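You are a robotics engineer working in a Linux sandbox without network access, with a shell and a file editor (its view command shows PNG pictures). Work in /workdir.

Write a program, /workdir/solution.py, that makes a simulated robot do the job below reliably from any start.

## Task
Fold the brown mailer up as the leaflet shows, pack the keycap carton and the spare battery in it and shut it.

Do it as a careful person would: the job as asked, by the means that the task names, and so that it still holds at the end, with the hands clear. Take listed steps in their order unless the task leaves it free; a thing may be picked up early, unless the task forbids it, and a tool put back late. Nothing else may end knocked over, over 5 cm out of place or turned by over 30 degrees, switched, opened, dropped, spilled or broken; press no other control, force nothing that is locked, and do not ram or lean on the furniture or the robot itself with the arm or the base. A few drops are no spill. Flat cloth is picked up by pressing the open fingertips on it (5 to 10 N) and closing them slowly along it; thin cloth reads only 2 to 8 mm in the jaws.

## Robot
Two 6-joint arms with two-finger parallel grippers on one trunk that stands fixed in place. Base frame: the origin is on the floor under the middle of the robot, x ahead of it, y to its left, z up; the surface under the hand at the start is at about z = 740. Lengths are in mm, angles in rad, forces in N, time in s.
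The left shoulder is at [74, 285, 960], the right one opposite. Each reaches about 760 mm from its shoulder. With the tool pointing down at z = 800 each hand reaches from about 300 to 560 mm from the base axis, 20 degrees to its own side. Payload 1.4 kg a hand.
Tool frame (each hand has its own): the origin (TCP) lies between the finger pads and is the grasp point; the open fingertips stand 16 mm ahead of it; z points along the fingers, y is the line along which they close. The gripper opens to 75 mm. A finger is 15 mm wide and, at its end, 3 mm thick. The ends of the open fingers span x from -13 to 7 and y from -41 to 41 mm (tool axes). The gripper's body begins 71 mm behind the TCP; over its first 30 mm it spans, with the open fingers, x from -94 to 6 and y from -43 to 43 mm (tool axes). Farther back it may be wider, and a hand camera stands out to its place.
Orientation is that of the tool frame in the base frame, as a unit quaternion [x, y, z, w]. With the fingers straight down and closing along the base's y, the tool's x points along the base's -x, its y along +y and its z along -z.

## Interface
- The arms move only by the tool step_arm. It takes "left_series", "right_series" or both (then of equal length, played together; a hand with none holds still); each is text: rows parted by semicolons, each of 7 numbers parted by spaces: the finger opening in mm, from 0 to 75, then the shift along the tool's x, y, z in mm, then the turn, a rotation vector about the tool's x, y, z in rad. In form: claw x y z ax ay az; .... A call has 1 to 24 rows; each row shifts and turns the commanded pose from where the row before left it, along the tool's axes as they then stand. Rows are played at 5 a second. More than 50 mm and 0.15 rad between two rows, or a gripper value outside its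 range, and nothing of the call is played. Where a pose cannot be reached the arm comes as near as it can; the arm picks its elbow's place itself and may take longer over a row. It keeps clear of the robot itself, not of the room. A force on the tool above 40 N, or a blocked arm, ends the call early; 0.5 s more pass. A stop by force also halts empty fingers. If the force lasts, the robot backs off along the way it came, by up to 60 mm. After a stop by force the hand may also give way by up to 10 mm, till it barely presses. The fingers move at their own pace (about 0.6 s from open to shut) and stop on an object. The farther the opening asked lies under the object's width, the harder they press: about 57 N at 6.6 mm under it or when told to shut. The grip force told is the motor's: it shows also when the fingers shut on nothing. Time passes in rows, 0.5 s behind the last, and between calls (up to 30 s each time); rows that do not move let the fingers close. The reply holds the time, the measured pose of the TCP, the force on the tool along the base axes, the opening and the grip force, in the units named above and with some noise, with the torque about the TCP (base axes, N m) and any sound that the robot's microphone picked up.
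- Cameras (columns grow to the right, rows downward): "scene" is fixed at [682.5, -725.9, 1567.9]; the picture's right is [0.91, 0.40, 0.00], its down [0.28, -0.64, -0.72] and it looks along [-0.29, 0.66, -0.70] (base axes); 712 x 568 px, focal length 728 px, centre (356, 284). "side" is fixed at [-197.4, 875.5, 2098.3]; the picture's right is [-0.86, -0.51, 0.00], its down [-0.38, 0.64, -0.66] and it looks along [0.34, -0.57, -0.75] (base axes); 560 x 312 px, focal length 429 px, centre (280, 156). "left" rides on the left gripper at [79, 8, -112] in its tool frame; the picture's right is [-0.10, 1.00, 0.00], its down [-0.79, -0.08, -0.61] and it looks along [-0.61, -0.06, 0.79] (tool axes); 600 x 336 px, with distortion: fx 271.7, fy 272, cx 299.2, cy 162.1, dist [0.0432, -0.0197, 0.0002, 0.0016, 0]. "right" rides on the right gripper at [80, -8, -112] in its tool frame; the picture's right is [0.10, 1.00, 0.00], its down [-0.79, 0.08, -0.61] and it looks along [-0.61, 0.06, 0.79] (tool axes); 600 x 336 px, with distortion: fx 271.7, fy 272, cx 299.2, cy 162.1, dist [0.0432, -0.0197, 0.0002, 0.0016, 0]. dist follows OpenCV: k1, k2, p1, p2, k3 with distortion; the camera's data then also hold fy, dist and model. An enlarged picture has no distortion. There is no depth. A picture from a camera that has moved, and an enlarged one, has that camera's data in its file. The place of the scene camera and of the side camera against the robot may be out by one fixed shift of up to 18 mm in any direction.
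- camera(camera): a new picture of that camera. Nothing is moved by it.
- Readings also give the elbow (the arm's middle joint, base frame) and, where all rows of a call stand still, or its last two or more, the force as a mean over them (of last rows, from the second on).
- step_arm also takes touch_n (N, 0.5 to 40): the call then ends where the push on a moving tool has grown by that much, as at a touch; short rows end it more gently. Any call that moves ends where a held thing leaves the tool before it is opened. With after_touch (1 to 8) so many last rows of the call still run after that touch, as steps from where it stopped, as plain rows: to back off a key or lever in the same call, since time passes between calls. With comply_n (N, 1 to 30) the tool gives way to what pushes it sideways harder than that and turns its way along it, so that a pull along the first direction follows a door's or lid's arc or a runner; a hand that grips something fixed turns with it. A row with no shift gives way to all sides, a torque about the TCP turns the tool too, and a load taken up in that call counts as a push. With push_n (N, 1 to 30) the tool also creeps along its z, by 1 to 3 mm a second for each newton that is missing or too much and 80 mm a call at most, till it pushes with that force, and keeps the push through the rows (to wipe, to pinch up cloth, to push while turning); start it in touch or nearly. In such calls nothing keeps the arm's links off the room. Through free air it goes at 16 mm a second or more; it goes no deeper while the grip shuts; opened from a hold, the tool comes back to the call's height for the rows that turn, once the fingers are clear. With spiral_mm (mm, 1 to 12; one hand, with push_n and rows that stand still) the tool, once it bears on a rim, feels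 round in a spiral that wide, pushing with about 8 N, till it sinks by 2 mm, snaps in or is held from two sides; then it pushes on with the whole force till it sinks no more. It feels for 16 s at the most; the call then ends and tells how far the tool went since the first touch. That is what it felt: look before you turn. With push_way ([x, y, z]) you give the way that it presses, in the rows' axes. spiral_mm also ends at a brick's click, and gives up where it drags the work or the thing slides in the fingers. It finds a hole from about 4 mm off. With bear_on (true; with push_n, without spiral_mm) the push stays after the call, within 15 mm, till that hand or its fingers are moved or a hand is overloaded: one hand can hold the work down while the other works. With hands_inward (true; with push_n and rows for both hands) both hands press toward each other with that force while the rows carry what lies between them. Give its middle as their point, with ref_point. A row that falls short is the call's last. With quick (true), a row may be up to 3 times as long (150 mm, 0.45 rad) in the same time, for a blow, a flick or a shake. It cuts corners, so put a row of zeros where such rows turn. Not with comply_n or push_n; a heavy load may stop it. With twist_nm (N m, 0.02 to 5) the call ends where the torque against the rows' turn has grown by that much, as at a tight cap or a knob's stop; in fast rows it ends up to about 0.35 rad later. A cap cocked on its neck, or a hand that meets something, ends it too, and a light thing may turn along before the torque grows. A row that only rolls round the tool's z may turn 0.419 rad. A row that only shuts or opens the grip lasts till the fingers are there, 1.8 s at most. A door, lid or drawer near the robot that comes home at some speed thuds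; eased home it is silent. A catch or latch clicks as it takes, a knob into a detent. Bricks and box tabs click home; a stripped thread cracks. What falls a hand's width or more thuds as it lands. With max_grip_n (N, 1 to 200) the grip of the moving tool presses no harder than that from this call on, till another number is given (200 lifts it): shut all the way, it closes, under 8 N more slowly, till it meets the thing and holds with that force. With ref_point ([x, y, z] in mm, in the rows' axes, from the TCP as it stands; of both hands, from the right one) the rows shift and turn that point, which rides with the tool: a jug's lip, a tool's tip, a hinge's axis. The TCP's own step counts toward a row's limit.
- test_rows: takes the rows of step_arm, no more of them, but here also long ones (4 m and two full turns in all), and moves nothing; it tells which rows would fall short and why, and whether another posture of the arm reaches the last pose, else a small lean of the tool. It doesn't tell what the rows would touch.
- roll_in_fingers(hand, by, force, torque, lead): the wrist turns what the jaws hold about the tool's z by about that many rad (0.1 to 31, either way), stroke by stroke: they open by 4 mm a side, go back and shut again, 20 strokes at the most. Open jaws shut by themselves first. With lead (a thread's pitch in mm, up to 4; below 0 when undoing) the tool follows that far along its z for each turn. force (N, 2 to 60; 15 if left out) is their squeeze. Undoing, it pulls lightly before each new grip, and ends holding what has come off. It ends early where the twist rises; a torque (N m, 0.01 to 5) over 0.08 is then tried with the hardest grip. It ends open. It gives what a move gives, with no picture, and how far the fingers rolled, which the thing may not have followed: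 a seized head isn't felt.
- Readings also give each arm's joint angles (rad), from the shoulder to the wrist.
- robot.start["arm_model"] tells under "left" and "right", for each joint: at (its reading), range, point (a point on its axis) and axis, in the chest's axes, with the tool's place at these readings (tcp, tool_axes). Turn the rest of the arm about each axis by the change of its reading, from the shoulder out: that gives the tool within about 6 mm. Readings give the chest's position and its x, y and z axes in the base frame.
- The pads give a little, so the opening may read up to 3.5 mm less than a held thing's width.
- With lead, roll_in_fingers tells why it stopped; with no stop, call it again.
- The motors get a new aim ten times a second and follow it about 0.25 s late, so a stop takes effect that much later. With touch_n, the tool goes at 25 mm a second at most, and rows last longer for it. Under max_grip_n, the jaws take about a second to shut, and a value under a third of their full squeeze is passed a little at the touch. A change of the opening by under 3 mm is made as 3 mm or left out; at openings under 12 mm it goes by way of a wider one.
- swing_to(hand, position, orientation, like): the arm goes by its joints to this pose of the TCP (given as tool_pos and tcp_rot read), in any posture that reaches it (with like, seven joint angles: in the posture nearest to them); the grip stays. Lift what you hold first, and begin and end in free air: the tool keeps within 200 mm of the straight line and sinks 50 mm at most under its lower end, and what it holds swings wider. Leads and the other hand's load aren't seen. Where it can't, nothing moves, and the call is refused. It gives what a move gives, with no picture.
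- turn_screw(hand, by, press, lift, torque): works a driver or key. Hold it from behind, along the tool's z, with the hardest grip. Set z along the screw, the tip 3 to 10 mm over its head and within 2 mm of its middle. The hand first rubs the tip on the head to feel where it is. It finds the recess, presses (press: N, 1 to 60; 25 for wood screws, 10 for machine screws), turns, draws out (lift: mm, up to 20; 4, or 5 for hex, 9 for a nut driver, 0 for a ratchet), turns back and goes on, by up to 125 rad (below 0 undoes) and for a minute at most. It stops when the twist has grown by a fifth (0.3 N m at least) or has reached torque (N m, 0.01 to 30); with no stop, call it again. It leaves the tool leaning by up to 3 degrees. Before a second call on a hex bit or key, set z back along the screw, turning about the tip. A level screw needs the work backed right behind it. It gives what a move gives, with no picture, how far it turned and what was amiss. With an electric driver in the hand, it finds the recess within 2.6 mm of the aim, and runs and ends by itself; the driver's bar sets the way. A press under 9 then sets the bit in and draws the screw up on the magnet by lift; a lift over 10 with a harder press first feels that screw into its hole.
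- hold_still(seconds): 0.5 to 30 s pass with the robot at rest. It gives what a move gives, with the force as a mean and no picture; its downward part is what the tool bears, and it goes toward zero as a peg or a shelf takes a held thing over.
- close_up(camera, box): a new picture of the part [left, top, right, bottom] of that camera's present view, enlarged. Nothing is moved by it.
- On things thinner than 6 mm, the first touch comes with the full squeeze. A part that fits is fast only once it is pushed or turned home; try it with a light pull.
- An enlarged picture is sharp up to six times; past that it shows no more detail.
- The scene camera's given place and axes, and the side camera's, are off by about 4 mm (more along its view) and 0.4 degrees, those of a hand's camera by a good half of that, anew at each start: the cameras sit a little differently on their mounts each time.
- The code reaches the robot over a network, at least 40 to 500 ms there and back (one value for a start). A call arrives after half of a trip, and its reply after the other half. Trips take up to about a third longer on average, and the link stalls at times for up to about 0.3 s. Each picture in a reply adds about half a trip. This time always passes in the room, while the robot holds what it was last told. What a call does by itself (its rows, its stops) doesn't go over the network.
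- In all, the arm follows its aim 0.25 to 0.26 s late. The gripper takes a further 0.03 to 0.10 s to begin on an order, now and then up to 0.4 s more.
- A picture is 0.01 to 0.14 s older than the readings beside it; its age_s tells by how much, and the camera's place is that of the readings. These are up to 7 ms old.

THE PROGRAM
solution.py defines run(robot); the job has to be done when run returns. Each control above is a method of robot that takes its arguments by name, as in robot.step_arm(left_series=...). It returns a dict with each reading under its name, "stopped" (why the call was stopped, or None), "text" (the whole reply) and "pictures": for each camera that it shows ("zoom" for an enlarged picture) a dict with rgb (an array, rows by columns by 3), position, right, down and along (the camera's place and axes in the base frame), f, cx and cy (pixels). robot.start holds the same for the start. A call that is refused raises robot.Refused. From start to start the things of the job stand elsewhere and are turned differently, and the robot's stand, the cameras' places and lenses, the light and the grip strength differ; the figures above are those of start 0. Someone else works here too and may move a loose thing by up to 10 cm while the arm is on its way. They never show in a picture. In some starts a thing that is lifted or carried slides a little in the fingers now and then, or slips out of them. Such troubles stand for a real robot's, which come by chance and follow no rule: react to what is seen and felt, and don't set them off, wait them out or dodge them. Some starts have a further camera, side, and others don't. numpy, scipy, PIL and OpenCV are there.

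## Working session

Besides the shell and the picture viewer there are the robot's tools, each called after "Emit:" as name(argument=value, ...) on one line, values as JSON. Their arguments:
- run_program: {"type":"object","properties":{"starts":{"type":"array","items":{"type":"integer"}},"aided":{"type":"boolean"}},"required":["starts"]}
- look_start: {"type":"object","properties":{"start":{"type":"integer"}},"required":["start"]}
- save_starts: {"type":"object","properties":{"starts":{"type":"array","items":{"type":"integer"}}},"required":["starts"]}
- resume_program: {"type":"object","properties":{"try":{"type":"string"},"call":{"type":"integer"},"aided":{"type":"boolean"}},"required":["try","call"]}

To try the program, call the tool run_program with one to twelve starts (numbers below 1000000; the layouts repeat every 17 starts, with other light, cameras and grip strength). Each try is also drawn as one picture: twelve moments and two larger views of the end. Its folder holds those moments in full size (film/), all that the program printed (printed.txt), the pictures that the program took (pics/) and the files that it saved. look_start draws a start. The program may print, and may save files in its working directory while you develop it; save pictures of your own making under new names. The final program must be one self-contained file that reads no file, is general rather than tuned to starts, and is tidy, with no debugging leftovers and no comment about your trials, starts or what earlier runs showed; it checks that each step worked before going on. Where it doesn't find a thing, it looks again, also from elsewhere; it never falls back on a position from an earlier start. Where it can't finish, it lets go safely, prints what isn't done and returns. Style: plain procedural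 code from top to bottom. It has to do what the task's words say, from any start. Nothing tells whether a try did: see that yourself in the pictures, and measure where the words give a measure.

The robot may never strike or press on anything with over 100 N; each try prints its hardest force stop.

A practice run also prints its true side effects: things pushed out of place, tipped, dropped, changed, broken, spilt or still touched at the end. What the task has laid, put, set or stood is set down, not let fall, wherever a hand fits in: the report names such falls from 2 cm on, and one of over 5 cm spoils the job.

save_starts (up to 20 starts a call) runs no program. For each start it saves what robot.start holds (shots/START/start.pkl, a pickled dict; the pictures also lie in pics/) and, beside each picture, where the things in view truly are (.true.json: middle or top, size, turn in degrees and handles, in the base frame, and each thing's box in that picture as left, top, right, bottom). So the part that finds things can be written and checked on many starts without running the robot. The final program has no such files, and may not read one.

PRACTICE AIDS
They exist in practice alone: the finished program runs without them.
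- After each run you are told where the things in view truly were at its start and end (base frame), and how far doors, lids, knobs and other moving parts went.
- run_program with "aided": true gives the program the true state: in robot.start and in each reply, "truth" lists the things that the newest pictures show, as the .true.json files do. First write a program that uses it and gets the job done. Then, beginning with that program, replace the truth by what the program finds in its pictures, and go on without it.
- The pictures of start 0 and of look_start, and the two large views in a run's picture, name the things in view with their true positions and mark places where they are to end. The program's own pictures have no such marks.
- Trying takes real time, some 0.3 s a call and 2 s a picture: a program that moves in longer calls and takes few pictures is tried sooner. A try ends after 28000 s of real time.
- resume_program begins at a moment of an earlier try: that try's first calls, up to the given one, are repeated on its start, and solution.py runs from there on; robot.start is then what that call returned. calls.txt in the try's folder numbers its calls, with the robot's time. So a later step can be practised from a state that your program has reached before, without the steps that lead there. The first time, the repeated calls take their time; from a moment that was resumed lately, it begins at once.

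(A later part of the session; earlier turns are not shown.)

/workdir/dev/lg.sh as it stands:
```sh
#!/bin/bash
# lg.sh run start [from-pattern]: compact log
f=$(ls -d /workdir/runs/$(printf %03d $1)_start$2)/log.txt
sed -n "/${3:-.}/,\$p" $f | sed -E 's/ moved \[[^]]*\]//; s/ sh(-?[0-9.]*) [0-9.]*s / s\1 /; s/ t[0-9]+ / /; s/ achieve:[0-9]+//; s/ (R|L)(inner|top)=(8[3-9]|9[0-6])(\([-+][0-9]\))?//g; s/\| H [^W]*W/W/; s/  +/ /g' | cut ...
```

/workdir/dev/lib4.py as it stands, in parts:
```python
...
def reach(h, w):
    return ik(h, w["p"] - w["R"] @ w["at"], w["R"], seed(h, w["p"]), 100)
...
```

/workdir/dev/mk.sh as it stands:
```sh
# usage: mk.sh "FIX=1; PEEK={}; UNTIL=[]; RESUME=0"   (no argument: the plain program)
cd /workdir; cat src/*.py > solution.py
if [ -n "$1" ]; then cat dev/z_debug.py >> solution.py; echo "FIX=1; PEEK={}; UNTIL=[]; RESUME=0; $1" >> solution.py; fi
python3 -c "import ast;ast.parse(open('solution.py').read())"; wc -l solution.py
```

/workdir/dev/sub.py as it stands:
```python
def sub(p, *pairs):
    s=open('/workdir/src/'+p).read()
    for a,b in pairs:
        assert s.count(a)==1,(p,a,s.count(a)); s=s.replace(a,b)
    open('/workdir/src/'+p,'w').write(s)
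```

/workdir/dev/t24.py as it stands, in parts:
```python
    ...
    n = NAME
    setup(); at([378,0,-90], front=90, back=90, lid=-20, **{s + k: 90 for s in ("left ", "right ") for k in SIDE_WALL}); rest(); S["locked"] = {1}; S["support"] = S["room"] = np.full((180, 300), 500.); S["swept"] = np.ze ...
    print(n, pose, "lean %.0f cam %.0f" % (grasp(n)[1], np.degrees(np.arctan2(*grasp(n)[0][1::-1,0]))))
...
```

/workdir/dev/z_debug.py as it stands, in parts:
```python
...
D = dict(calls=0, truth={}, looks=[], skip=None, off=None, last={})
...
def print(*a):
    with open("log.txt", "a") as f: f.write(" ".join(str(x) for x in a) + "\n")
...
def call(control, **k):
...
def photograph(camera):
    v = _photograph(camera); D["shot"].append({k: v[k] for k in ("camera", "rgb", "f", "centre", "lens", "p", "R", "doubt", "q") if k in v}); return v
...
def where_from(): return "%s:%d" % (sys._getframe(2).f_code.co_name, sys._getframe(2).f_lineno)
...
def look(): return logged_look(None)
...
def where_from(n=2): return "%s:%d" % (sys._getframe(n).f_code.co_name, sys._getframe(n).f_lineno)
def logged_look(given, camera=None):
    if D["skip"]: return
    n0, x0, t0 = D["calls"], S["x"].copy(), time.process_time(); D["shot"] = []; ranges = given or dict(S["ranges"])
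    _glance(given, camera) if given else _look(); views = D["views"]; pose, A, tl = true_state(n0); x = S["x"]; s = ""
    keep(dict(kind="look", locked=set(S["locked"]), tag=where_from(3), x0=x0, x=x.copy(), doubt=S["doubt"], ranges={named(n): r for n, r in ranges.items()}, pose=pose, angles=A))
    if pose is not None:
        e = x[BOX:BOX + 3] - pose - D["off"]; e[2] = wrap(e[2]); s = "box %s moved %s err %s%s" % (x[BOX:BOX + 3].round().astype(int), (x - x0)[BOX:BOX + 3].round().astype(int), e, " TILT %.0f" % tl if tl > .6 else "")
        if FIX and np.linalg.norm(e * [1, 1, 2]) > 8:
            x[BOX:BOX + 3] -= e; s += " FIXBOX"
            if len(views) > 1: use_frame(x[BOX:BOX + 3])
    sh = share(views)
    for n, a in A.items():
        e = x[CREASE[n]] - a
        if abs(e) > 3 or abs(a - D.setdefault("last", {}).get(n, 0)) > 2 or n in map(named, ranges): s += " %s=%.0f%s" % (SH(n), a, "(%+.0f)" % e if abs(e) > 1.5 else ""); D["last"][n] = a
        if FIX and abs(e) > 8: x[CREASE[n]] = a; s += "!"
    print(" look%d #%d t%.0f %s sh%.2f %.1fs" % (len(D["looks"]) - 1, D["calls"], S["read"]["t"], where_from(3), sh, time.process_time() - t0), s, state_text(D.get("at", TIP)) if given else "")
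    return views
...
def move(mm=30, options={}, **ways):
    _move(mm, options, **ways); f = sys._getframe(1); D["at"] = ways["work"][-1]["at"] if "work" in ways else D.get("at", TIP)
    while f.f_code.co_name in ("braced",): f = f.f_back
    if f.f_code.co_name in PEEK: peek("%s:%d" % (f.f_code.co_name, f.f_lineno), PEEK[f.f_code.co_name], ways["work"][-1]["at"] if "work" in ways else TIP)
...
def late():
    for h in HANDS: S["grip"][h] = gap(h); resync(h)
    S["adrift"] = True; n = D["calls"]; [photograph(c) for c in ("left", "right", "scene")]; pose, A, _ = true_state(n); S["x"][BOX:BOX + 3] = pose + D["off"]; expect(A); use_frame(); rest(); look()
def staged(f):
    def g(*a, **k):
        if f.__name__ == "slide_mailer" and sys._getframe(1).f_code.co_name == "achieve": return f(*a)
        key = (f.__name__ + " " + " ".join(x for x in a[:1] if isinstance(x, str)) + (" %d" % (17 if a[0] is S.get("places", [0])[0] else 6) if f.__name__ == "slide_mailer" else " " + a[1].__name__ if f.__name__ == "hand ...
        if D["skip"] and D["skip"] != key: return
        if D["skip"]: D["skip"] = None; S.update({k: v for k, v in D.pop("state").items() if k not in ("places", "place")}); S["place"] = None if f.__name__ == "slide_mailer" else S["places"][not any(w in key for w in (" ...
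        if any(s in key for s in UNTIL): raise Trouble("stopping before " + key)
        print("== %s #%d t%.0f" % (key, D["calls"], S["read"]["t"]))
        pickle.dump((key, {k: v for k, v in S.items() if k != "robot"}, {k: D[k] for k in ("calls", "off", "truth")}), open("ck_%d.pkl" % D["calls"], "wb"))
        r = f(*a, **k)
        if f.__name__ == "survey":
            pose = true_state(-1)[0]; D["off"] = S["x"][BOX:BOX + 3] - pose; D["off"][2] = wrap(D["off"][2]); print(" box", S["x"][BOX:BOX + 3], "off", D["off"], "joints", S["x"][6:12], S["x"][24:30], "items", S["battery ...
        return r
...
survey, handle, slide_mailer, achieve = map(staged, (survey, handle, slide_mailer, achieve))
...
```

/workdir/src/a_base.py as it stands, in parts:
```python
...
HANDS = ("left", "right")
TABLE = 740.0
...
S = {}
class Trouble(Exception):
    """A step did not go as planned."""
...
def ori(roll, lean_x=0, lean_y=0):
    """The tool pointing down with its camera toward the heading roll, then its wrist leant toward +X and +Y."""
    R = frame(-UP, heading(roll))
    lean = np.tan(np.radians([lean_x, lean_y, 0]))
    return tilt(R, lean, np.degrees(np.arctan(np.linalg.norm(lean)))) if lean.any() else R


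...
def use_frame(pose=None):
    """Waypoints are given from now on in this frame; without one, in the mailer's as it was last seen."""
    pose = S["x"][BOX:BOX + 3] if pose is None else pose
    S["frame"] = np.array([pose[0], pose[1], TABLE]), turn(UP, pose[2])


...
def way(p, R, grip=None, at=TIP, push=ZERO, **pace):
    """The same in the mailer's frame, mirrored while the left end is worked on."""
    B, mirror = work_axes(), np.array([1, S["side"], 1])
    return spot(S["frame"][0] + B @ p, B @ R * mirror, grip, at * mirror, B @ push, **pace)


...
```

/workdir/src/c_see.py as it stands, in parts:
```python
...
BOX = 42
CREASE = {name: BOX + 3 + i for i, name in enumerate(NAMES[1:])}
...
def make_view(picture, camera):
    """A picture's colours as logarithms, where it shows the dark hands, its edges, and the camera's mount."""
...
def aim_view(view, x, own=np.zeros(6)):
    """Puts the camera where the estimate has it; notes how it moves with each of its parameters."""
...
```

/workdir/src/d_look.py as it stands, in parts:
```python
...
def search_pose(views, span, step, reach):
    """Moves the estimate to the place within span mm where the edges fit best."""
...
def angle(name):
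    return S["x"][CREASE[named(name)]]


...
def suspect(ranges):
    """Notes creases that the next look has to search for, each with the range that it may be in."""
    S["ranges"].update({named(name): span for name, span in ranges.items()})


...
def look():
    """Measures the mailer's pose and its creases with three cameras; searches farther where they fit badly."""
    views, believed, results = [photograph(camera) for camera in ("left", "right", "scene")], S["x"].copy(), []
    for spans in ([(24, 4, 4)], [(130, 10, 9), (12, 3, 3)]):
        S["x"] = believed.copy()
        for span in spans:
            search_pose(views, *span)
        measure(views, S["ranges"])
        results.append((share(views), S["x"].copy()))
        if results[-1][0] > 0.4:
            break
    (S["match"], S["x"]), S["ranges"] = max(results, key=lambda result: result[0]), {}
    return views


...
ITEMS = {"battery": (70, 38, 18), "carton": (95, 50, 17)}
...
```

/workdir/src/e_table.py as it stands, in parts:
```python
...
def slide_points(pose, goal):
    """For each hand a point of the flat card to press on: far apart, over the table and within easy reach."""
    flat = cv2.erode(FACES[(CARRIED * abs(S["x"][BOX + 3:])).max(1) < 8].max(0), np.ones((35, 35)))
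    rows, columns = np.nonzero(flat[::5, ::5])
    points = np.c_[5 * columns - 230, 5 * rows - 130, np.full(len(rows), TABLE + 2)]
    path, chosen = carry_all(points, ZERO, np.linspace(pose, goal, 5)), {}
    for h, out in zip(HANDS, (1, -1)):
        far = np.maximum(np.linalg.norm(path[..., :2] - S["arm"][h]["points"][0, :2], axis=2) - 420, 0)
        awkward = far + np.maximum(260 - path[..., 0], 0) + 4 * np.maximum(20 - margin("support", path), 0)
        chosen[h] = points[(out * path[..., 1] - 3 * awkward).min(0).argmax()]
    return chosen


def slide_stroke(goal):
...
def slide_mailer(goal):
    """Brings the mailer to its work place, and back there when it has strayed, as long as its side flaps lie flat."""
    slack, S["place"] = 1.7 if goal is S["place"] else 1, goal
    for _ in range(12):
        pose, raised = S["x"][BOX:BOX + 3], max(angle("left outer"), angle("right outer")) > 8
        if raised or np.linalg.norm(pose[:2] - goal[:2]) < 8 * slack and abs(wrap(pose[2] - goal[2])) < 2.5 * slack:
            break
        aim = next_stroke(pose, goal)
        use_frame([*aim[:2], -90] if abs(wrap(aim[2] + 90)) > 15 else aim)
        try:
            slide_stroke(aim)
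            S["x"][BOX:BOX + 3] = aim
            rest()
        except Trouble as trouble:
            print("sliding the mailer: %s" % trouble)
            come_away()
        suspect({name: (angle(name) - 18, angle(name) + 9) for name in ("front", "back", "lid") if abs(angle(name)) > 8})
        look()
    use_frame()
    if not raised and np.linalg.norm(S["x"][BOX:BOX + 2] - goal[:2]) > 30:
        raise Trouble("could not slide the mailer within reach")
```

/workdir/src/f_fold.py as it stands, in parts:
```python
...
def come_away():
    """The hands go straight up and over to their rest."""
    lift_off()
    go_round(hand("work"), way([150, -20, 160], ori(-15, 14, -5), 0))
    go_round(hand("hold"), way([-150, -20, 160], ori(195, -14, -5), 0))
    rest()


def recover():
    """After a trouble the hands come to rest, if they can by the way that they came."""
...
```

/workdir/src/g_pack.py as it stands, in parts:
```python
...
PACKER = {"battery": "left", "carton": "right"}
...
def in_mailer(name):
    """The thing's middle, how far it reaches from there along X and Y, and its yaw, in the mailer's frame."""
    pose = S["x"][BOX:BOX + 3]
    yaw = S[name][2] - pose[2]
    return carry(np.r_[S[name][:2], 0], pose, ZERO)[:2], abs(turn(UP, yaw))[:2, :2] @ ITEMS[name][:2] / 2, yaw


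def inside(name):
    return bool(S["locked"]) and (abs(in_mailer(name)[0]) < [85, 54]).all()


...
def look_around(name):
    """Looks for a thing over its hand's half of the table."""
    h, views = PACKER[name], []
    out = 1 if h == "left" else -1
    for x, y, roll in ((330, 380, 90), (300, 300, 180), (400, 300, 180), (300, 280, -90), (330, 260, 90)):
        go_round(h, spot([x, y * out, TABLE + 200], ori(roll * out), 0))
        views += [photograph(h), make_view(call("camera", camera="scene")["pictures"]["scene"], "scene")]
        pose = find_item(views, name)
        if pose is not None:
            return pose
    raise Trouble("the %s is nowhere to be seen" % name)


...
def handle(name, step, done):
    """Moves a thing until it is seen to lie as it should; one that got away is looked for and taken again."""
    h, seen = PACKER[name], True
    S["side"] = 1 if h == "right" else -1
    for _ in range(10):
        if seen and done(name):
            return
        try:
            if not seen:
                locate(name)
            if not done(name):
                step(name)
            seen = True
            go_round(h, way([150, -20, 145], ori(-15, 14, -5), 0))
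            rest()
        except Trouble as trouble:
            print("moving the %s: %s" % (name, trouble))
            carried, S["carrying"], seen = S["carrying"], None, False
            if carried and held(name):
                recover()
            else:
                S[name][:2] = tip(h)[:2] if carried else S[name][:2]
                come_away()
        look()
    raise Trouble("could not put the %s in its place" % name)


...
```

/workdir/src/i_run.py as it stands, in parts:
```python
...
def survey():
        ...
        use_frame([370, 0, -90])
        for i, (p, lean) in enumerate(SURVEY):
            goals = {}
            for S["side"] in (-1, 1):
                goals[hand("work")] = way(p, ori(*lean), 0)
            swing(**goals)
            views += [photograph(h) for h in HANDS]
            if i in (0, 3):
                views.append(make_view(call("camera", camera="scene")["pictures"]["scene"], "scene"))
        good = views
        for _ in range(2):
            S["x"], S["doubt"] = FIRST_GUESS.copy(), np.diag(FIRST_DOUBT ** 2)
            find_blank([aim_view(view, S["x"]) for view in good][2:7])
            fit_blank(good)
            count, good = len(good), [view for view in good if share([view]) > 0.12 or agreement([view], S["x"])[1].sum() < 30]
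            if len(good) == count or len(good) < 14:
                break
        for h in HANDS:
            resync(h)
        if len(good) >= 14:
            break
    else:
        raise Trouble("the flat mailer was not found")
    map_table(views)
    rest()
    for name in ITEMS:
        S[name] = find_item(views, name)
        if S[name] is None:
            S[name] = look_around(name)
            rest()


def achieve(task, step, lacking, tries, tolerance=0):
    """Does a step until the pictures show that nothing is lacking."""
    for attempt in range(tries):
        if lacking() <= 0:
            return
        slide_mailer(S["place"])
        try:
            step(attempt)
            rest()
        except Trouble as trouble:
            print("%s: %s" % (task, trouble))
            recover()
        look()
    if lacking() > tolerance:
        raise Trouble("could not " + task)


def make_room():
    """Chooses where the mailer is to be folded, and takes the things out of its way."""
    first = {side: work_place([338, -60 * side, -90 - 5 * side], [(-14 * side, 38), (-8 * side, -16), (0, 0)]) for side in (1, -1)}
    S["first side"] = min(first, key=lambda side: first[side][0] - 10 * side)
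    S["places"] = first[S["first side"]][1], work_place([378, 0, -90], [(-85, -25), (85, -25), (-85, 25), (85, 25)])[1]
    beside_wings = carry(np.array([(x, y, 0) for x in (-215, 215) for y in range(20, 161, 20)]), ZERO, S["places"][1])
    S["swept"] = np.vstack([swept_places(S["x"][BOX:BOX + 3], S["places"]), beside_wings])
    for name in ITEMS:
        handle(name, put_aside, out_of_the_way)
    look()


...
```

```bash
cd /workdir; grep -H " look[0-9]" runs/08[2-9]_*/log.txt runs/090_*/log.txt | grep -v "raise_\|lower_lid\|lift_side" | awk '{s=$6; sub(/sh/,"",s); if (s+0<0.3) print}' | grep -v "090_start2[23]" | sed -E 's/runs.//; s/.log.txt://; s/ moved \[[^]]*\]//; s/ [0-9.]*s box/ /; s/  +/ /g' | cut -c1-190 | head -40
```

```text
082_start0 look15 #150 t291 slide_mailer:954 sh0.25 [374 -12 -90] err [0.8 0.1 0.1] lid=-21(+7) 
082_start12 look14 #158 t307 slide_mailer:954 sh0.04 [368 -20 -89] err [ 1.4 -0.1 -0.6] lid=-22(+5) Rbe=-14(-3) 
082_start12 look15 #167 t322 slide_mailer:954 sh0.15 [376 -4 -90] err [ 1. 0.7 -0.1] lid=-22(+7) 
082_start15 look14 #150 t274 slide_mailer:954 sh0.12 [372 -5 -90] err [1. 0.6 0.9] lid=-20(+9)! 
082_start2 look13 #143 t253 slide_mailer:954 sh-0.02 [372 -9 -91] err [-0.2 1.6 0.6] Rbe=-11(-7) 
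082_start2 look14 #152 t266 slide_mailer:954 sh-0.00 [377 -1 -90] err [0.4 1.9 0.3] Rbe=-11(-4) lid=-21(+7) 
082_start2 look15 #168 t309 achieve:1607 sh0.27 [392 1 -83] err [5.3 1. 1.4] Rbe=94(+5) front=86(-3) Rfe=11(-15)! 
082_start7 look17 #185 t384 slide_mailer:954 sh0.25 [372 -12 -90] err [ 1.8 -0.6 0.8] lid=-20(+7) 
085_start0 look11 #119 t226 slide_mailer:964 sh0.25 [374 -11 -90] err [ 0.5 -0.2 0.5] lid=-22(+6) 
085_start12 look12 #148 t266 slide_mailer:964 sh0.04 [366 -21 -91] err [ 0.5 0.1 -0.3] lid=-21(+7) Rbe=-12(-3) 
085_start12 look13 #157 t280 slide_mailer:964 sh0.08 [376 -6 -91] err [ 1.1 -0.8 -0.8] 
085_start2 look12 #137 t247 slide_mailer:964 sh0.02 [371 -10 -91] err [0.4 0.8 0.5] lid=-22(+6) 
085_start2 look13 #146 t260 slide_mailer:964 sh0.07 [377 -1 -90] err [-0.1 1.3 0.3] 
085_start2 look26 #276 t521 pack:1428 sh0.17 [378 -1 -91] err [-0.4 0.2 0.3] lid=-21(-3) Rinner=94(-4) Rtop=85(+5) 
085_start2 look31 #305 t552 pack:1428 sh0.14 [377 -1 -91] err [-0.4 0.2 0.3] Rinner=94(-4) Rtop=85(+5) 
085_start9 look10 #123 t215 slide_mailer:964 sh0.26 [374 -9 -91] err [ 0.1 -0.6 0.3] lid=-21(+9) 
085_start9 look11 #132 t228 slide_mailer:964 sh0.27 [377 0 -90] err [ 0.4 -0.7 0.2] 
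087_start11 look0 #351 t687 late:1829 sh-0.12 [356 8 -91] err [ 1.5 10.2 1.9] Rwing=90(-4) tuck=73 lid=51 back=91 Rinner=94 Rtop=86 front=91 Router=90 Louter=90 Lwing=90 Ltop=88 Linner=92 
087_start11 look15 #384 t727 achieve:1683 sh0.01 [424 -18 -79] err [ 22.7 -22.9 -0.6] tuck=73(+13) lid=51(-3) 
087_start11 look24 #404 t754 achieve:1683 sh-0.09 [424 -19 -79] err [ 22.7 -24. -0.5] tuck=58(-12) lid=53(-2) Lwing=90(+3) 
087_start11 look41 #440 t810 achieve:1683 sh-0.01 [424 -3 -78] err [ 21. -10.1 -0.3] tuck=72(+14) lid=54(+35) 
090_start21 look34 #321 t611 pack:1461 sh0.21 [379 -2 -89] err [-0.4 0.3 0.2] Rinner=94(-4) Rtop=85(+5) Linner=87(+3) 
090_start21 look41 #352 t645 pack:1461 sh0.25 [379 -3 -89] err [-0.6 -0.4 0. ] Rinner=94(-4) Rtop=85(+5) Linner=87(+3) 
090_start21 look48 #382 t679 pack:1461 sh0.23 [379 -5 -89] err [-0.5 -0.2 0.2] Rinner=94(-4) Rtop=85(+5) Linner=87(+3) 
090_start21 look55 #412 t712 pack:1461 sh0.21 [379 -7 -89] err [-0.6 -0.1 -0. ] Rinner=94(-4) Rtop=85(+5) Linner=87(+3) 
```

```bash
cd /workdir; python3 - <<'E'
exec(open('dev/sub.py').read())
sub('d_look.py',('''    (S["match"], S["x"]), S["ranges"] = max(results, key=lambda result: result[0]), {}
    return views
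''','''    S["match"], best = max(results, key=lambda result: result[0])
    if S["match"] < 0:
        S["x"] = believed
        raise Trouble("the mailer does not show as expected")
    S["x"], S["ranges"] = best, {}
    return views


def whole_scene():
    return make_view(call("camera", camera="scene")["pictures"]["scene"], "scene")


def find_mailer():
    """Looks at the mailer; where it does not show as expected, looks again from higher up and searches all around."""
    try:
        look()
    except Trouble as trouble:
        print("%s: looking again" % trouble)
        use_frame([370, 0, -90])
        move(work=[way([170, -20, 220], ori(0, 10, -5), 0)], hold=[way([-170, -20, 220], ori(180, -10, -5), 0)])
        search_pose([aim_view(view, S["x"]) for view in (photograph("left"), photograph("right"), whole_scene())], 300, 20, 14)
        suspect({name: (angle(name) - 45, angle(name) + 45) for name in CREASE if abs(angle(name)) > 8 and name not in S["ranges"]})
        look()
'''))
sub('e_table.py',
('''        chosen[h] = points[(out * path[..., 1] - 3 * awkward).min(0).argmax()]
''','''        chosen[h] = points[(out * path[..., 1] - 3 * awkward).min(0).argmax()]
        if h + " inner" in S["locked"]:
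            chosen[h] = np.array([-85 * out, -10, TABLE + 64])
'''),
('''    """For each hand a point of the flat card to press on: far apart, over the table and within easy reach."""''',
 '''    """For each hand its finished side wall's top to press on, or else flat card: far out, over the table and within easy reach."""'''),
('''    """Brings the mailer to its work place, and back there when it has strayed, as long as its side flaps lie flat."""
    slack, S["place"] = 1.7 if goal is S["place"] else 1, goal
    for _ in range(12):
        pose, raised = S["x"][BOX:BOX + 3], max(angle("left outer"), angle("right outer")) > 8
''','''    """Brings the mailer to its work place, and back there when it has strayed, unless a raised flap or wing is in the way."""
    slack, S["place"] = 3.2 if S["locked"] else 1.7 if goal is S["place"] else 1, goal
    for _ in range(12):
        pose = S["x"][BOX:BOX + 3]
        raised = any(angle(h + part) > 20 and h + part not in S["locked"] for h in HANDS for part in (" outer", " wing"))
'''),
('''        look()
    use_frame()
    if not raised and np.linalg.norm(S["x"][BOX:BOX + 2] - goal[:2]) > 30:''','''        find_mailer()
    use_frame()
    if not raised and np.linalg.norm(S["x"][BOX:BOX + 2] - goal[:2]) > 40:'''))
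sub('g_pack.py',
('''        look()
    raise Trouble("could not put''','''        find_mailer()
    raise Trouble("could not put'''),
('''        views += [photograph(h), make_view(call("camera", camera="scene")["pictures"]["scene"], "scene")]''','''        views += [photograph(h), whole_scene()]'''),
('''    use_frame()
    h, was_inside = PACKER[name], inside(name)
    taken = sum(in_mailer("battery")[:2])[0]
    x, last_x, y = (48, 48.5, 4) if name == "battery" else ((taken + 78) / 2, taken + 46, 2)
''','''    slide_mailer(S["place"])
    h, was_inside = PACKER[name], inside(name)
    x, last_x, y = (48, 48.5, 4) if name == "battery" else ((S["filled to"] + 78) / 2, S["filled to"] + 46, 2)
'''))
sub('i_run.py',
('''            recover()
        look()
''','''            recover()
        find_mailer()
'''),
('''        handle(name, put_aside, out_of_the_way)
    look()
''','''        handle(name, put_aside, out_of_the_way)
    find_mailer()
'''),
('''views.append(make_view(call("camera", camera="scene")["pictures"]["scene"], "scene"))''','''views.append(whole_scene())'''),
('''    for name in ITEMS:
        handle(name, pack, packed)
''','''    handle("battery", pack, packed)
    middle, half, _ = in_mailer("battery")
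    S["filled to"] = middle[0] + half[0]
    handle("carton", pack, packed)
'''))
s=open('dev/z_debug.py').read()
s=s.replace('''sys._getframe(1).f_code.co_name == "achieve": return f(*a)''','''sys._getframe(1).f_code.co_name in ("achieve", "pack"): return f(*a)''')
s=s.replace('''D["skip"] = None; S.update({k: v for k, v in D.pop("state").items() if k not in ("places", "place")});''','''D["skip"] = None; S.update({k: v for k, v in D.pop("state").items() if k not in ("places", "place", "first side", "swept")});''')
s=s.replace('''def logged_look(given, camera=None):
    if D["skip"]: return
''','''def logged_look(given, camera=None):
    if D["skip"]: return
    tag = where_from(4) if sys._getframe(2).f_code.co_name == "find_mailer" else where_from(3)
''').replace('''tag=where_from(3), x0=x0''','''tag=tag, x0=x0''').replace('''S["read"]["t"], where_from(3), sh,''','''S["read"]["t"], tag, sh,''')
open('dev/z_debug.py','w').write(s)
E
sed -n 1,47p src/c_see.py | sed -n '14,47p'; sed -i 's/S\["locked"\] = {1};/S["locked"] = {1}; S["filled to"] = -28; slide_mailer = lambda g: 0;/' dev/t24.py;  python3 -W ignore dev/t24.py '[("carton",(522,-302,30))]'
```

```text
def make_view(picture, camera):
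    """A picture's colours as logarithms, where it shows the dark hands, its edges, and the camera's mount."""
    logs = cv2.GaussianBlur(np.log(picture["rgb"].astype(np.float32) + 8), (0, 0), 0.7)
    colour = np.dstack([logs.mean(2), 6 * (logs[..., 0] - logs[..., 1]), 4 * (logs[..., 1] - logs[..., 2])])
    smooth = cv2.GaussianBlur(colour, (0, 0), 1.5)
    tint = smooth[..., 1] / 6 + smooth[..., 2] / 4
    dark = cv2.morphologyEx(((smooth[..., 0] < 4.45) & (tint < 0.36)).astype(np.uint8), cv2.MORPH_OPEN, np.ones((5, 5)))
    view = dict(camera=camera, rgb=picture["rgb"], colour=colour, tint=tint, dark=cv2.dilate(dark, np.ones((9, 9))) > 0,
                f=np.array([picture["f"], picture.get("fy", picture["f"])]), centre=np.array([picture["cx"], picture["cy"]]),
                lens=picture.get("dist", [0] * 5), p=np.array(picture["position"], float), doubt=0.02,
                R=np.column_stack([picture[axis] for axis in ("right", "down", "along")]))
    if camera in HANDS:
        p, R = read_pose(camera)
        view.update(q=true_joints(camera) - offsets(camera), p=R.T @ (view["p"] - p), R=R.T @ view["R"],
                    doubt=0.08 + 0.04 * np.linalg.norm(S["push"][camera]))
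    return aim_view(view, S["x"])


def twist(axis, point):
    return np.radians(np.hstack([cross(point, axis), axis]))


def aim_view(view, x, own=np.zeros(6)):
    """Puts the camera where the estimate has it; notes how it moves with each of its parameters."""
    k = SLOT[view["camera"]]
    mount, p, R, twists = x[k:k + 6] + own, ZERO, np.eye(3), []
    if view["camera"] in HANDS:
        p, R, points, axes = chain(view["camera"], view["q"] + np.radians(x[k + 6:k + 12] + own), x[k:k + 6])
        mount, twists = x[k + 12:k + 18], [np.eye(3, 6), twist(np.eye(3), points[0]), twist(axes, points)]
    view["eye"] = p + R @ (view["p"] + mount[:3])
    view["axes"] = R @ rot(np.radians(mount[3:])) @ view["R"]
    view["twists"] = np.vstack(twists + [R.T @ np.eye(3, 6), twist(R.T, view["eye"])])
    return view

carton (522, -302, 30) lean 0 cam -150
```

```bash
cd /workdir; python3 - <<'E'
s=open('dev/z_debug.py').read()
s=s.replace('''    S["adrift"] = True; n = D["calls"];''','''    if globals().get("BLIND"): S["adrift"] = True; come_away(); return find_mailer()
    S["adrift"] = True; n = D["calls"];''')
open('dev/z_debug.py','w').write(s)
E
bash dev/mk.sh 'FIX=0; BLIND=1; CK="/workdir/runs/090_start23/ck_295.pkl"; UNTIL=["wing"]'
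```

```text
1916 solution.py
```

Emit:
resume_program(try="090_start23", call=330, aided=true)

```text
start 23: the program ran to its end; ended at 753 s after 110 calls; force stops 3, the hardest at 40 N; side effects: none; picture: runs/093_start23/film.png
truly, at the start (base frame, mm): brown mailer middle [442.0, -81.0, 741.0], turned -104.0 degrees; keycap carton middle [518.0, -314.0, 748.0], turned -151.0 degrees; brown mailer inside top [446.0, -82.0, 743.0], turned -104.0 degrees; spare battery middle [382.0, 221.0, 749.0], turned -62.0 degrees; brown mailer left front ear middle [388.0, 45.0, 741.0], turned to -0.0 degrees (shut 90.0, open 0.0); brown mailer left wall top middle [479.0, 68.0, 741.0], turned to 0.0 degrees (shut 90.0, open 0.0); brown mailer left inner wall middle [487.0, 100.0, 741.0], turned to 0.0 degrees (shut 90.0, open 0.0); brown mailer left outer wall middle [471.0, 35.0, 741.0], turned to -0.0 degrees (shut 90.0, open 0.0); brown mailer front wall middle [360.0, -60.0, 741.0], turned to 0.0 degrees (shut 90.0, open 0.0); brown mailer left back ear middle [549.0, 5.0, 741.0], turned to 0.0 degrees (shut 90.0, open 0.0); brown mailer right front ear middle [335.0, -166.0, 741.0], turned to -0.0 degrees (shut 90.0, open 0.0); brown mailer back wall middle [524.0, -101.0, 741.0], turned to -0.0 degrees (shut 90.0, open 0.0); brown mailer right inner wall middle [397.0, -261.0, 741.0], turned to 0.0 degrees (shut 90.0, open 0.0); brown mailer right outer wall middle [413.0, -196.0, 741.0], turned to -0.0 degrees (shut 90.0, open 0.0); brown mailer left lid wing middle [629.0, -25.0, 741.0], turned to 0.0 degrees (shut 90.0, open 0.0); brown mailer right wall top middle [405.0, -229.0, 741.0], turned to 0.0 degrees (shut 90.0, open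 0.0)
truly, at the end (base frame, mm): brown mailer middle [391.0, -7.0, 741.0], turned -92.0 degrees; keycap carton middle [389.0, -29.0, 751.0], turned -92.0 degrees; brown mailer inside top [395.0, -7.0, 743.0], turned -92.0 degrees; spare battery middle [392.0, 41.0, 752.0], turned -1.0 degrees; brown mailer right wall top middle [387.0, -92.0, 803.0], turned to 89.7 degrees (shut 90.0, open 0.0); brown mailer left wall top middle [394.0, 78.0, 803.0], turned to 90.3 degrees (shut 90.0, open 0.0); brown mailer left lid wing middle [471.0, 89.0, 851.0], turned to 0.1 degrees (shut 90.0, open 0.0); brown mailer right lid wing middle [464.0, -109.0, 850.0], turned to -1.5 degrees (shut 90.0, open 0.0); brown mailer left outer wall middle [394.0, 82.0, 772.0], turned to 89.5 degrees (shut 90.0, open 0.0); brown mailer right outer wall middle [387.0, -95.0, 772.0], turned to 89.5 degrees (shut 90.0, open 0.0); brown mailer right front ear middle [357.0, -91.0, 771.0], turned to 89.5 degrees (shut 90.0, open 0.0); brown mailer left front ear middle [364.0, 79.0, 771.0], turned to 89.5 degrees (shut 90.0, open 0.0); brown mailer right inner wall middle [388.0, -88.0, 773.0], turned to 89.6 degrees (shut 90.0, open 0.0); brown mailer left inner wall middle [394.0, 75.0, 772.0], turned to 89.0 degrees (shut 90.0, open 0.0); brown mailer left back ear middle [425.0, 77.0, 771.0], turned to 89.5 degrees (shut 90.0, open 0.0); brown mailer right back ear middle [418.0, -93.0, 771.0], turned to 89.5 degrees (shut 90.0, open 0.0)
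truly, parts that move: brown mailer left front ear turns from 90 (shut) to 0 (open) degrees: -0 at the start, -22.7 to 163.8 on the way, 89.5 at the end; brown mailer left wall top turns from 90 (shut) to 0 (open) degrees: 0 at the start, -0.3 to 98.9 on the way, 90.3 at the end; brown mailer left inner wall turns from 90 (shut) to 0 (open) degrees: 0 at the start, -0.6 to 109.5 on the way, 89 at the end; brown mailer left outer wall turns from 90 (shut) to 0 (open) degrees: -0 at the start, -0.4 to 90.4 on the way, 89.5 at the end; brown mailer front wall turns from 90 (shut) to 0 (open) degrees: 0 at the start, 0 to 144.6 on the way, 89.6 at the end; brown mailer left back ear turns from 90 (shut) to 0 (open) degrees: 0 at the start, -27.9 to 157.9 on the way, 89.5 at the end; brown mailer right front ear turns from 90 (shut) to 0 (open) degrees: -0 at the start, -22.7 to 159.3 on the way, 89.5 at the end; brown mailer back wall turns from 90 (shut) to 0 (open) degrees: -0 at the start, -0 to 147.1 on the way, 89.3 at the end
```

```bash
cd /workdir; W=170 dev/lg.sh 93 23 | head -40
```

```text
resumed handle carton pack 295 miss 383.2
 anchored [-4. 3. -2.] [5. 1. 0.] -> [-2. 2. -2.] [ 5. 2. -1.]
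the mailer does not show as expected: looking again
 look0 #312 late:1885 s0.66 box [ 350 234 -127] err [-2.3 -3.1 0.3] Router=90 Rfe=90 Rbe=90 front=90 back=90 lid=-24(-2) 
== handle carton pack #312 t629
 #318 right hand out of reach, approached as far as the arm can: row 3 (row 3: the arm would meet the other arm; short by 5.0 mm and 0.0 rad)
sliding the mailer: out of reach
 #319 left hand out of reach, approached as far as the arm can: row 4 (row 4: the arm would meet the other arm; short by 18.0 mm and 0.017 rad)
 anchored [-19. 1. -14.] [11. 13. -9.] -> [ -5. 1. -10.] [2. 3. 0.]
 look1 #328 slide_mailer:1001 s0.61 box [ 361 138 -124] err [-2.3 -3.1 0.1] front=90 Lfe=90 Louter=90 lid=-23(-3) 
 look2 #339 slide_mailer:1001 s0.60 box [ 387 30 -126] err [ 0.1 -1.3 0.5] lid=-23(-2) 
 look3 #350 slide_mailer:1001 s0.61 box [ 348 2 -101] err [ 0.8 -3.1 0.5] Lbe=90 lid=-24 
 lag [-1. 4. -2.] [-1. -2. -1.]
 look4 #361 slide_mailer:1001 s0.60 box [387 -1 -91] err [-0.7 -0.9 -0.1] 
 item5 #364 locate:1389 carton [ 493. -289.3 0. ] clar 0.00 err [ 199. -129.4 -88.8] z 8 tilt 0 
 item6 #369 locate:1389 carton [ 296.3 -162.7 89. ] clar 0.80 err [ 2.3 -2.8 0.2] z 8 tilt 0 
 look7 #381 pack:1508 s0.45 box [387 -1 -91] err [-0.7 -1.4 -0.2] 
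 item8 #381 pack:1508 carton [383.5 -19.4 91. ] clar 0.47 err [1.5 2.5 2.2] z 99 tilt 1 
 look9 #395 pack:1516 s0.44 box [387 0 -92] err [-1. 0.3 -0.3] 
 item10 #395 pack:1516 carton [386.1 -23.3 88. ] clar 0.75 err [ 0.1 -1.3 -0.8] z 11 tilt 0 
 look11 #400 handle:1461 s0.63 box [387 -1 -91] err [-0.5 -1. -0.2] 
Stopped: stopping before achieve fold the lid's wing R. Not done: shutting the lid.
 peek12 #405 end box [-1 1] +0 W 115 -22 144 (-0.2 0.1 -0.1) g8 lag -0 0 -0
done calls 405 real 191
```

```bash
cd /workdir; bash dev/mk.sh 'FIX=0'
```

```text
1916 solution.py
```

Emit:
run_program(starts=[19,20,22,23,24,26,27,28,29,32], aided=true)

```text
start 19: the program ran to its end; ended at 766 s after 391 calls; force stops 1, the hardest at 40 N; side effects: none; picture: runs/094_start19/film.png
truly, at the start (base frame, mm): brown mailer middle [425.0, -9.0, 741.0], turned -160.0 degrees; keycap carton middle [435.0, -382.0, 748.0], turned 26.0 degrees; brown mailer inside top [427.0, -13.0, 743.0], turned -160.0 degrees; spare battery middle [436.0, 187.0, 749.0], turned 63.0 degrees; brown mailer right front ear middle [295.0, 32.0, 741.0], turned to -0.0 degrees (shut 90.0, open 0.0); brown mailer front wall middle [397.0, 70.0, 741.0], turned to 0.0 degrees (shut 90.0, open 0.0); brown mailer right back ear middle [351.0, -124.0, 741.0], turned to 0.0 degrees (shut 90.0, open 0.0); brown mailer right wall top middle [282.0, -61.0, 741.0], turned to -0.0 degrees (shut 90.0, open 0.0); brown mailer right inner wall middle [250.0, -73.0, 741.0], turned to -0.0 degrees (shut 90.0, open 0.0); brown mailer right outer wall middle [313.0, -50.0, 741.0], turned to -0.0 degrees (shut 90.0, open 0.0); brown mailer right lid wing middle [389.0, -201.0, 741.0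], turned to 0.0 degrees (shut 90.0, open 0.0); brown mailer left front ear middle [499.0, 106.0, 741.0], turned to -0.0 degrees (shut 90.0, open 0.0); brown mailer back wall middle [454.0, -89.0, 741.0], turned to -0.0 degrees (shut 90.0, open 0.0); brown mailer lid middle [482.0, -167.0, 741.0], turned to -0.0 degrees (shut 90.0, open 0.0); brown mailer left outer wall middle [537.0, 31.0, 741.0], turned to -0.0 degrees (shut 90.0, open 0.0); brown mailer tuck flap middle [509.0, -241.0, 741.0], turned to -0.0 degrees (shut 90.0, open 0.0)
truly, at the end (base frame, mm): brown mailer middle [374.0, 3.0, 741.0], turned -92.0 degrees; keycap carton middle [378.0, -20.0, 751.0], turned 88.0 degrees; brown mailer inside top [378.0, 3.0, 743.0], turned -92.0 degrees; brown mailer right wall top middle [371.0, -82.0, 803.0], turned to 89.0 degrees (shut 90.0, open 0.0); brown mailer left wall top middle [376.0, 88.0, 803.0], turned to 88.7 degrees (shut 90.0, open 0.0); brown mailer right lid wing middle [373.0, -74.0, 778.0], turned to 89.4 degrees (shut 90.0, open 0.0); brown mailer left lid wing middle [377.0, 80.0, 778.0], turned to 90.4 degrees (shut 90.0, open 0.0); brown mailer right outer wall middle [371.0, -86.0, 772.0], turned to 89.5 degrees (shut 90.0, open 0.0); brown mailer left outer wall middle [376.0, 91.0, 772.0], turned to 89.5 degrees (shut 90.0, open 0.0); brown mailer right inner wall middle [372.0, -78.0, 773.0], turned to 90.3 degrees (shut 90.0, open 0.0); brown mailer left front ear middle [345.0, 89.0, 771.0], turned to 89.5 degrees (shut 90.0, open 0.0); brown mailer left inner wall middle [376.0, 84.0, 773.0], turned to 90.6 degrees (shut 90.0, open 0.0); brown mailer right back ear middle [401.0, -83.0, 770.0], turned to 89.5 degrees (shut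 90.0, open 0.0); brown mailer left back ear middle [406.0, 87.0, 770.0], turned to 89.5 degrees (shut 90.0, open 0.0); brown mailer lid middle [374.0, 3.0, 800.0], turned to 91.4 degrees (shut 90.0, open 0.0); brown mailer front wall middle [319.0, 4.0, 772.0], turned to 89.3 degrees (shut 90.0, open 0.0)
truly, parts that move: brown mailer right front ear turns from 90 (shut) to 0 (open) degrees: -0 at the start, -24.2 to 163.1 on the way, 89.5 at the end; brown mailer front wall turns from 90 (shut) to 0 (open) degrees: 0 at the start, -0.6 to 145.1 on the way, 89.3 at the end; brown mailer right back ear turns from 90 (shut) to 0 (open) degrees: 0 at the start, -26.3 to 153.6 on the way, 89.5 at the end; brown mailer right wall top turns from 90 (shut) to 0 (open) degrees: -0 at the start, -0.2 to 95.4 on the way, 89 at the end; brown mailer right inner wall turns from 90 (shut) to 0 (open) degrees: -0 at the start, -0 to 111.3 on the way, 90.3 at the end; brown mailer right outer wall turns from 90 (shut) to 0 (open) degrees: -0 at the start, -0 to 90.4 on the way, 89.5 at the end; brown mailer right lid wing turns from 90 (shut) to 0 (open) degrees: 0 at the start, -0.1 to 156.6 on the way, 89.4 at the end; brown mailer left front ear turns from 90 (shut) to 0 (open) degrees: -0 at the start, -24.2 to 165.5 on the way, 89.5 at the end

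start 20: the program ran to its end; ended at 846 s after 405 calls; force stops 0; side effects: none; picture: runs/094_start20/film.png
truly, at the start (base frame, mm): brown mailer middle [421.0, -114.0, 741.0], turned -165.0 degrees; keycap carton middle [299.0, -404.0, 748.0], turned 76.0 degrees; brown mailer inside top [422.0, -118.0, 743.0], turned -165.0 degrees; spare battery middle [291.0, 126.0, 749.0], turned 150.0 degrees; brown mailer right back ear middle [337.0, -222.0, 741.0], turned to 0.0 degrees (shut 90.0, open 0.0); brown mailer right lid wing middle [367.0, -302.0, 741.0], turned to 0.0 degrees (shut 90.0, open 0.0); brown mailer right outer wall middle [306.0, -144.0, 741.0], turned to -0.0 degrees (shut 90.0, open 0.0); brown mailer right wall top middle [273.0, -153.0, 741.0], turned to 0.0 degrees (shut 90.0, open 0.0); brown mailer right inner wall middle [241.0, -161.0, 741.0], turned to 0.0 degrees (shut 90.0, open 0.0); brown mailer right front ear middle [295.0, -61.0, 741.0], turned to -0.0 degrees (shut 90.0, open 0.0); brown mailer back wall middle [442.0, -196.0, 741.0], turned to -0.0 degrees (shut 90.0, open 0.0); brown mailer lid middle [463.0, -276.0, 741.0], turned to -0.0 degrees (shut 90.0, open 0.0); brown mailer front wall middle [400.0, -33.0, 741.0], turned to 0.0 degrees (shut 90.0, open 0.0); brown mailer tuck flap middle [483.0, -353.0, 741.0], turned to -0.0 degrees (shut 90.0, open 0.0); brown mailer left back ear middle [547.0, -167.0, 741.0], turned to 0.0 degrees (shut 90.0, open 0.0); brown mailer left front ear middle [505.0, -6.0, 741.0], turned to -0.0 degrees (shut 90.0, open 0.0)
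truly, at the end (base frame, mm): brown mailer middle [387.0, 11.0, 741.0], turned -93.0 degrees; keycap carton middle [391.0, -8.0, 751.0], turned -94.0 degrees; brown mailer inside top [391.0, 11.0, 743.0], turned -93.0 degrees; spare battery middle [391.0, 62.0, 752.0], turned 177.0 degrees; brown mailer left wall top middle [391.0, 96.0, 803.0], turned to 86.4 degrees (shut 90.0, open 0.0); brown mailer right wall top middle [383.0, -74.0, 803.0], turned to 86.2 degrees (shut 90.0, open 0.0); brown mailer left lid wing middle [392.0, 87.0, 778.0], turned to 90.4 degrees (shut 90.0, open 0.0); brown mailer right lid wing middle [384.0, -66.0, 778.0], turned to 90.4 degrees (shut 90.0, open 0.0); brown mailer left front ear middle [361.0, 97.0, 771.0], turned to 89.5 degrees (shut 90.0, open 0.0); brown mailer right outer wall middle [383.0, -78.0, 772.0], turned to 89.6 degrees (shut 90.0, open 0.0); brown mailer left outer wall middle [391.0, 99.0, 772.0], turned to 89.6 degrees (shut 90.0, open 0.0); brown mailer left inner wall middle [391.0, 92.0, 773.0], turned to 92.9 degrees (shut 90.0, open 0.0); brown mailer right inner wall middle [383.0, -71.0, 773.0], turned to 93.1 degrees (shut 90.0, open 0.0); brown mailer right front ear middle [352.0, -73.0, 771.0], turned to 89.5 degrees (shut 90.0, open 0.0); brown mailer right back ear middle [412.0, -76.0, 770.0], turned to 89.5 degrees (shut 90.0, open 0.0); brown mailer left back ear middle [421.0, 94.0, 770.0], turned to 89.5 degrees (shut 90.0, open 0.0)
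truly, parts that move: brown mailer right back ear turns from 90 (shut) to 0 (open) degrees: 0 at the start, -26.1 to 153.7 on the way, 89.5 at the end; brown mailer right lid wing turns from 90 (shut) to 0 (open) degrees: 0 at the start, 0 to 157.7 on the way, 90.4 at the end; brown mailer right outer wall turns from 90 (shut) to 0 (open) degrees: -0 at the start, -0.2 to 90.5 on the way, 89.6 at the end; brown mailer right wall top turns from 90 (shut) to 0 (open) degrees: 0 at the start, -0.3 to 95.4 on the way, 86.2 at the end; brown mailer right inner wall turns from 90 (shut) to 0 (open) degrees: 0 at the start, 0 to 107.5 on the way, 93.1 at the end; brown mailer right front ear turns from 90 (shut) to 0 (open) degrees: -0 at the start, -23.7 to 158.9 on the way, 89.5 at the end; brown mailer back wall turns from 90 (shut) to 0 (open) degrees: -0 at the start, -0 to 145.8 on the way, 91.1 at the end; brown mailer lid turns from 90 (shut) to 0 (open) degrees: -0 at the start, -43.5 to 91.5 on the way, 91.5 at the end

start 22: the program ran to its end; ended at 730 s after 416 calls; force stops 1, the hardest at 40 N; side effects: none; picture: runs/094_start22/film.png
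truly, at the start (base frame, mm): brown mailer middle [495.0, 5.0, 741.0], turned 118.0 degrees; keycap carton middle [457.0, -424.0, 748.0], turned -98.0 degrees; brown mailer inside top [491.0, 3.0, 743.0], turned 118.0 degrees; spare battery middle [529.0, 231.0, 749.0], turned -106.0 degrees; test card middle [130.0, 590.0, 850.0], turned 3.0 degrees; brown mailer tuck flap middle [277.0, -111.0, 741.0], turned to -0.0 degrees (shut 90.0, open 0.0); brown mailer lid middle [347.0, -74.0, 741.0], turned to -0.0 degrees (shut 90.0, open 0.0); brown mailer left lid wing middle [394.0, -162.0, 741.0], turned to 0.0 degrees (shut 90.0, open 0.0); brown mailer right lid wing middle [300.0, 14.0, 741.0], turned to 0.0 degrees (shut 90.0, open 0.0); brown mailer back wall middle [420.0, -35.0, 741.0], turned to -0.0 degrees (shut 90.0, open 0.0); brown mailer left back ear middle [473.0, -130.0, 741.0], turned to 0.0 degrees (shut 90.0, open 0.0); brown mailer right back ear middle [370.0, 62.0, 741.0], turned to 0.0 degrees (shut 90.0, open 0.0); brown mailer left outer wall middle [551.0, -100.0, 741.0], turned to -0.0 degrees (shut 90.0, open 0.0); brown mailer left wall top middle [567.0, -129.0, 741.0], turned to 0.0 degrees (shut 90.0, open 0.0); brown mailer right inner wall middle [407.0, 169.0, 741.0], turned to 0.0 degrees (shut 90.0, open 0.0); pass stamp middle [0.0, 690.0, 889.0], turned 0.0 degrees
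truly, at the end (base frame, mm): brown mailer middle [393.0, 5.0, 741.0], turned -91.0 degrees; keycap carton middle [399.0, -12.0, 751.0], turned 89.0 degrees; brown mailer inside top [397.0, 5.0, 743.0], turned -91.0 degrees; spare battery middle [394.0, 57.0, 752.0], turned 180.0 degrees; brown mailer right wall top middle [391.0, -80.0, 803.0], turned to 87.0 degrees (shut 90.0, open 0.0); brown mailer left wall top middle [394.0, 90.0, 803.0], turned to 89.1 degrees (shut 90.0, open 0.0); brown mailer left lid wing middle [395.0, 82.0, 778.0], turned to 90.3 degrees (shut 90.0, open 0.0); brown mailer right lid wing middle [393.0, -72.0, 778.0], turned to 90.3 degrees (shut 90.0, open 0.0); brown mailer right outer wall middle [391.0, -83.0, 772.0], turned to 89.6 degrees (shut 90.0, open 0.0); brown mailer left outer wall middle [395.0, 94.0, 772.0], turned to 89.5 degrees (shut 90.0, open 0.0); brown mailer left front ear middle [364.0, 91.0, 771.0], turned to 89.5 degrees (shut 90.0, open 0.0); brown mailer right inner wall middle [392.0, -76.0, 773.0], turned to 92.3 degrees (shut 90.0, open 0.0); brown mailer left inner wall middle [394.0, 86.0, 773.0], turned to 90.2 degrees (shut 90.0, open 0.0); brown mailer right front ear middle [361.0, -80.0, 771.0], turned to 89.5 degrees (shut 90.0, open 0.0); brown mailer right back ear middle [421.0, -81.0, 770.0], turned to 89.5 degrees (shut 90.0, open 0.0); brown mailer left back ear middle [424.0, 90.0, 770.0], turned to 89.5 degrees (shut 90.0, open 0.0)
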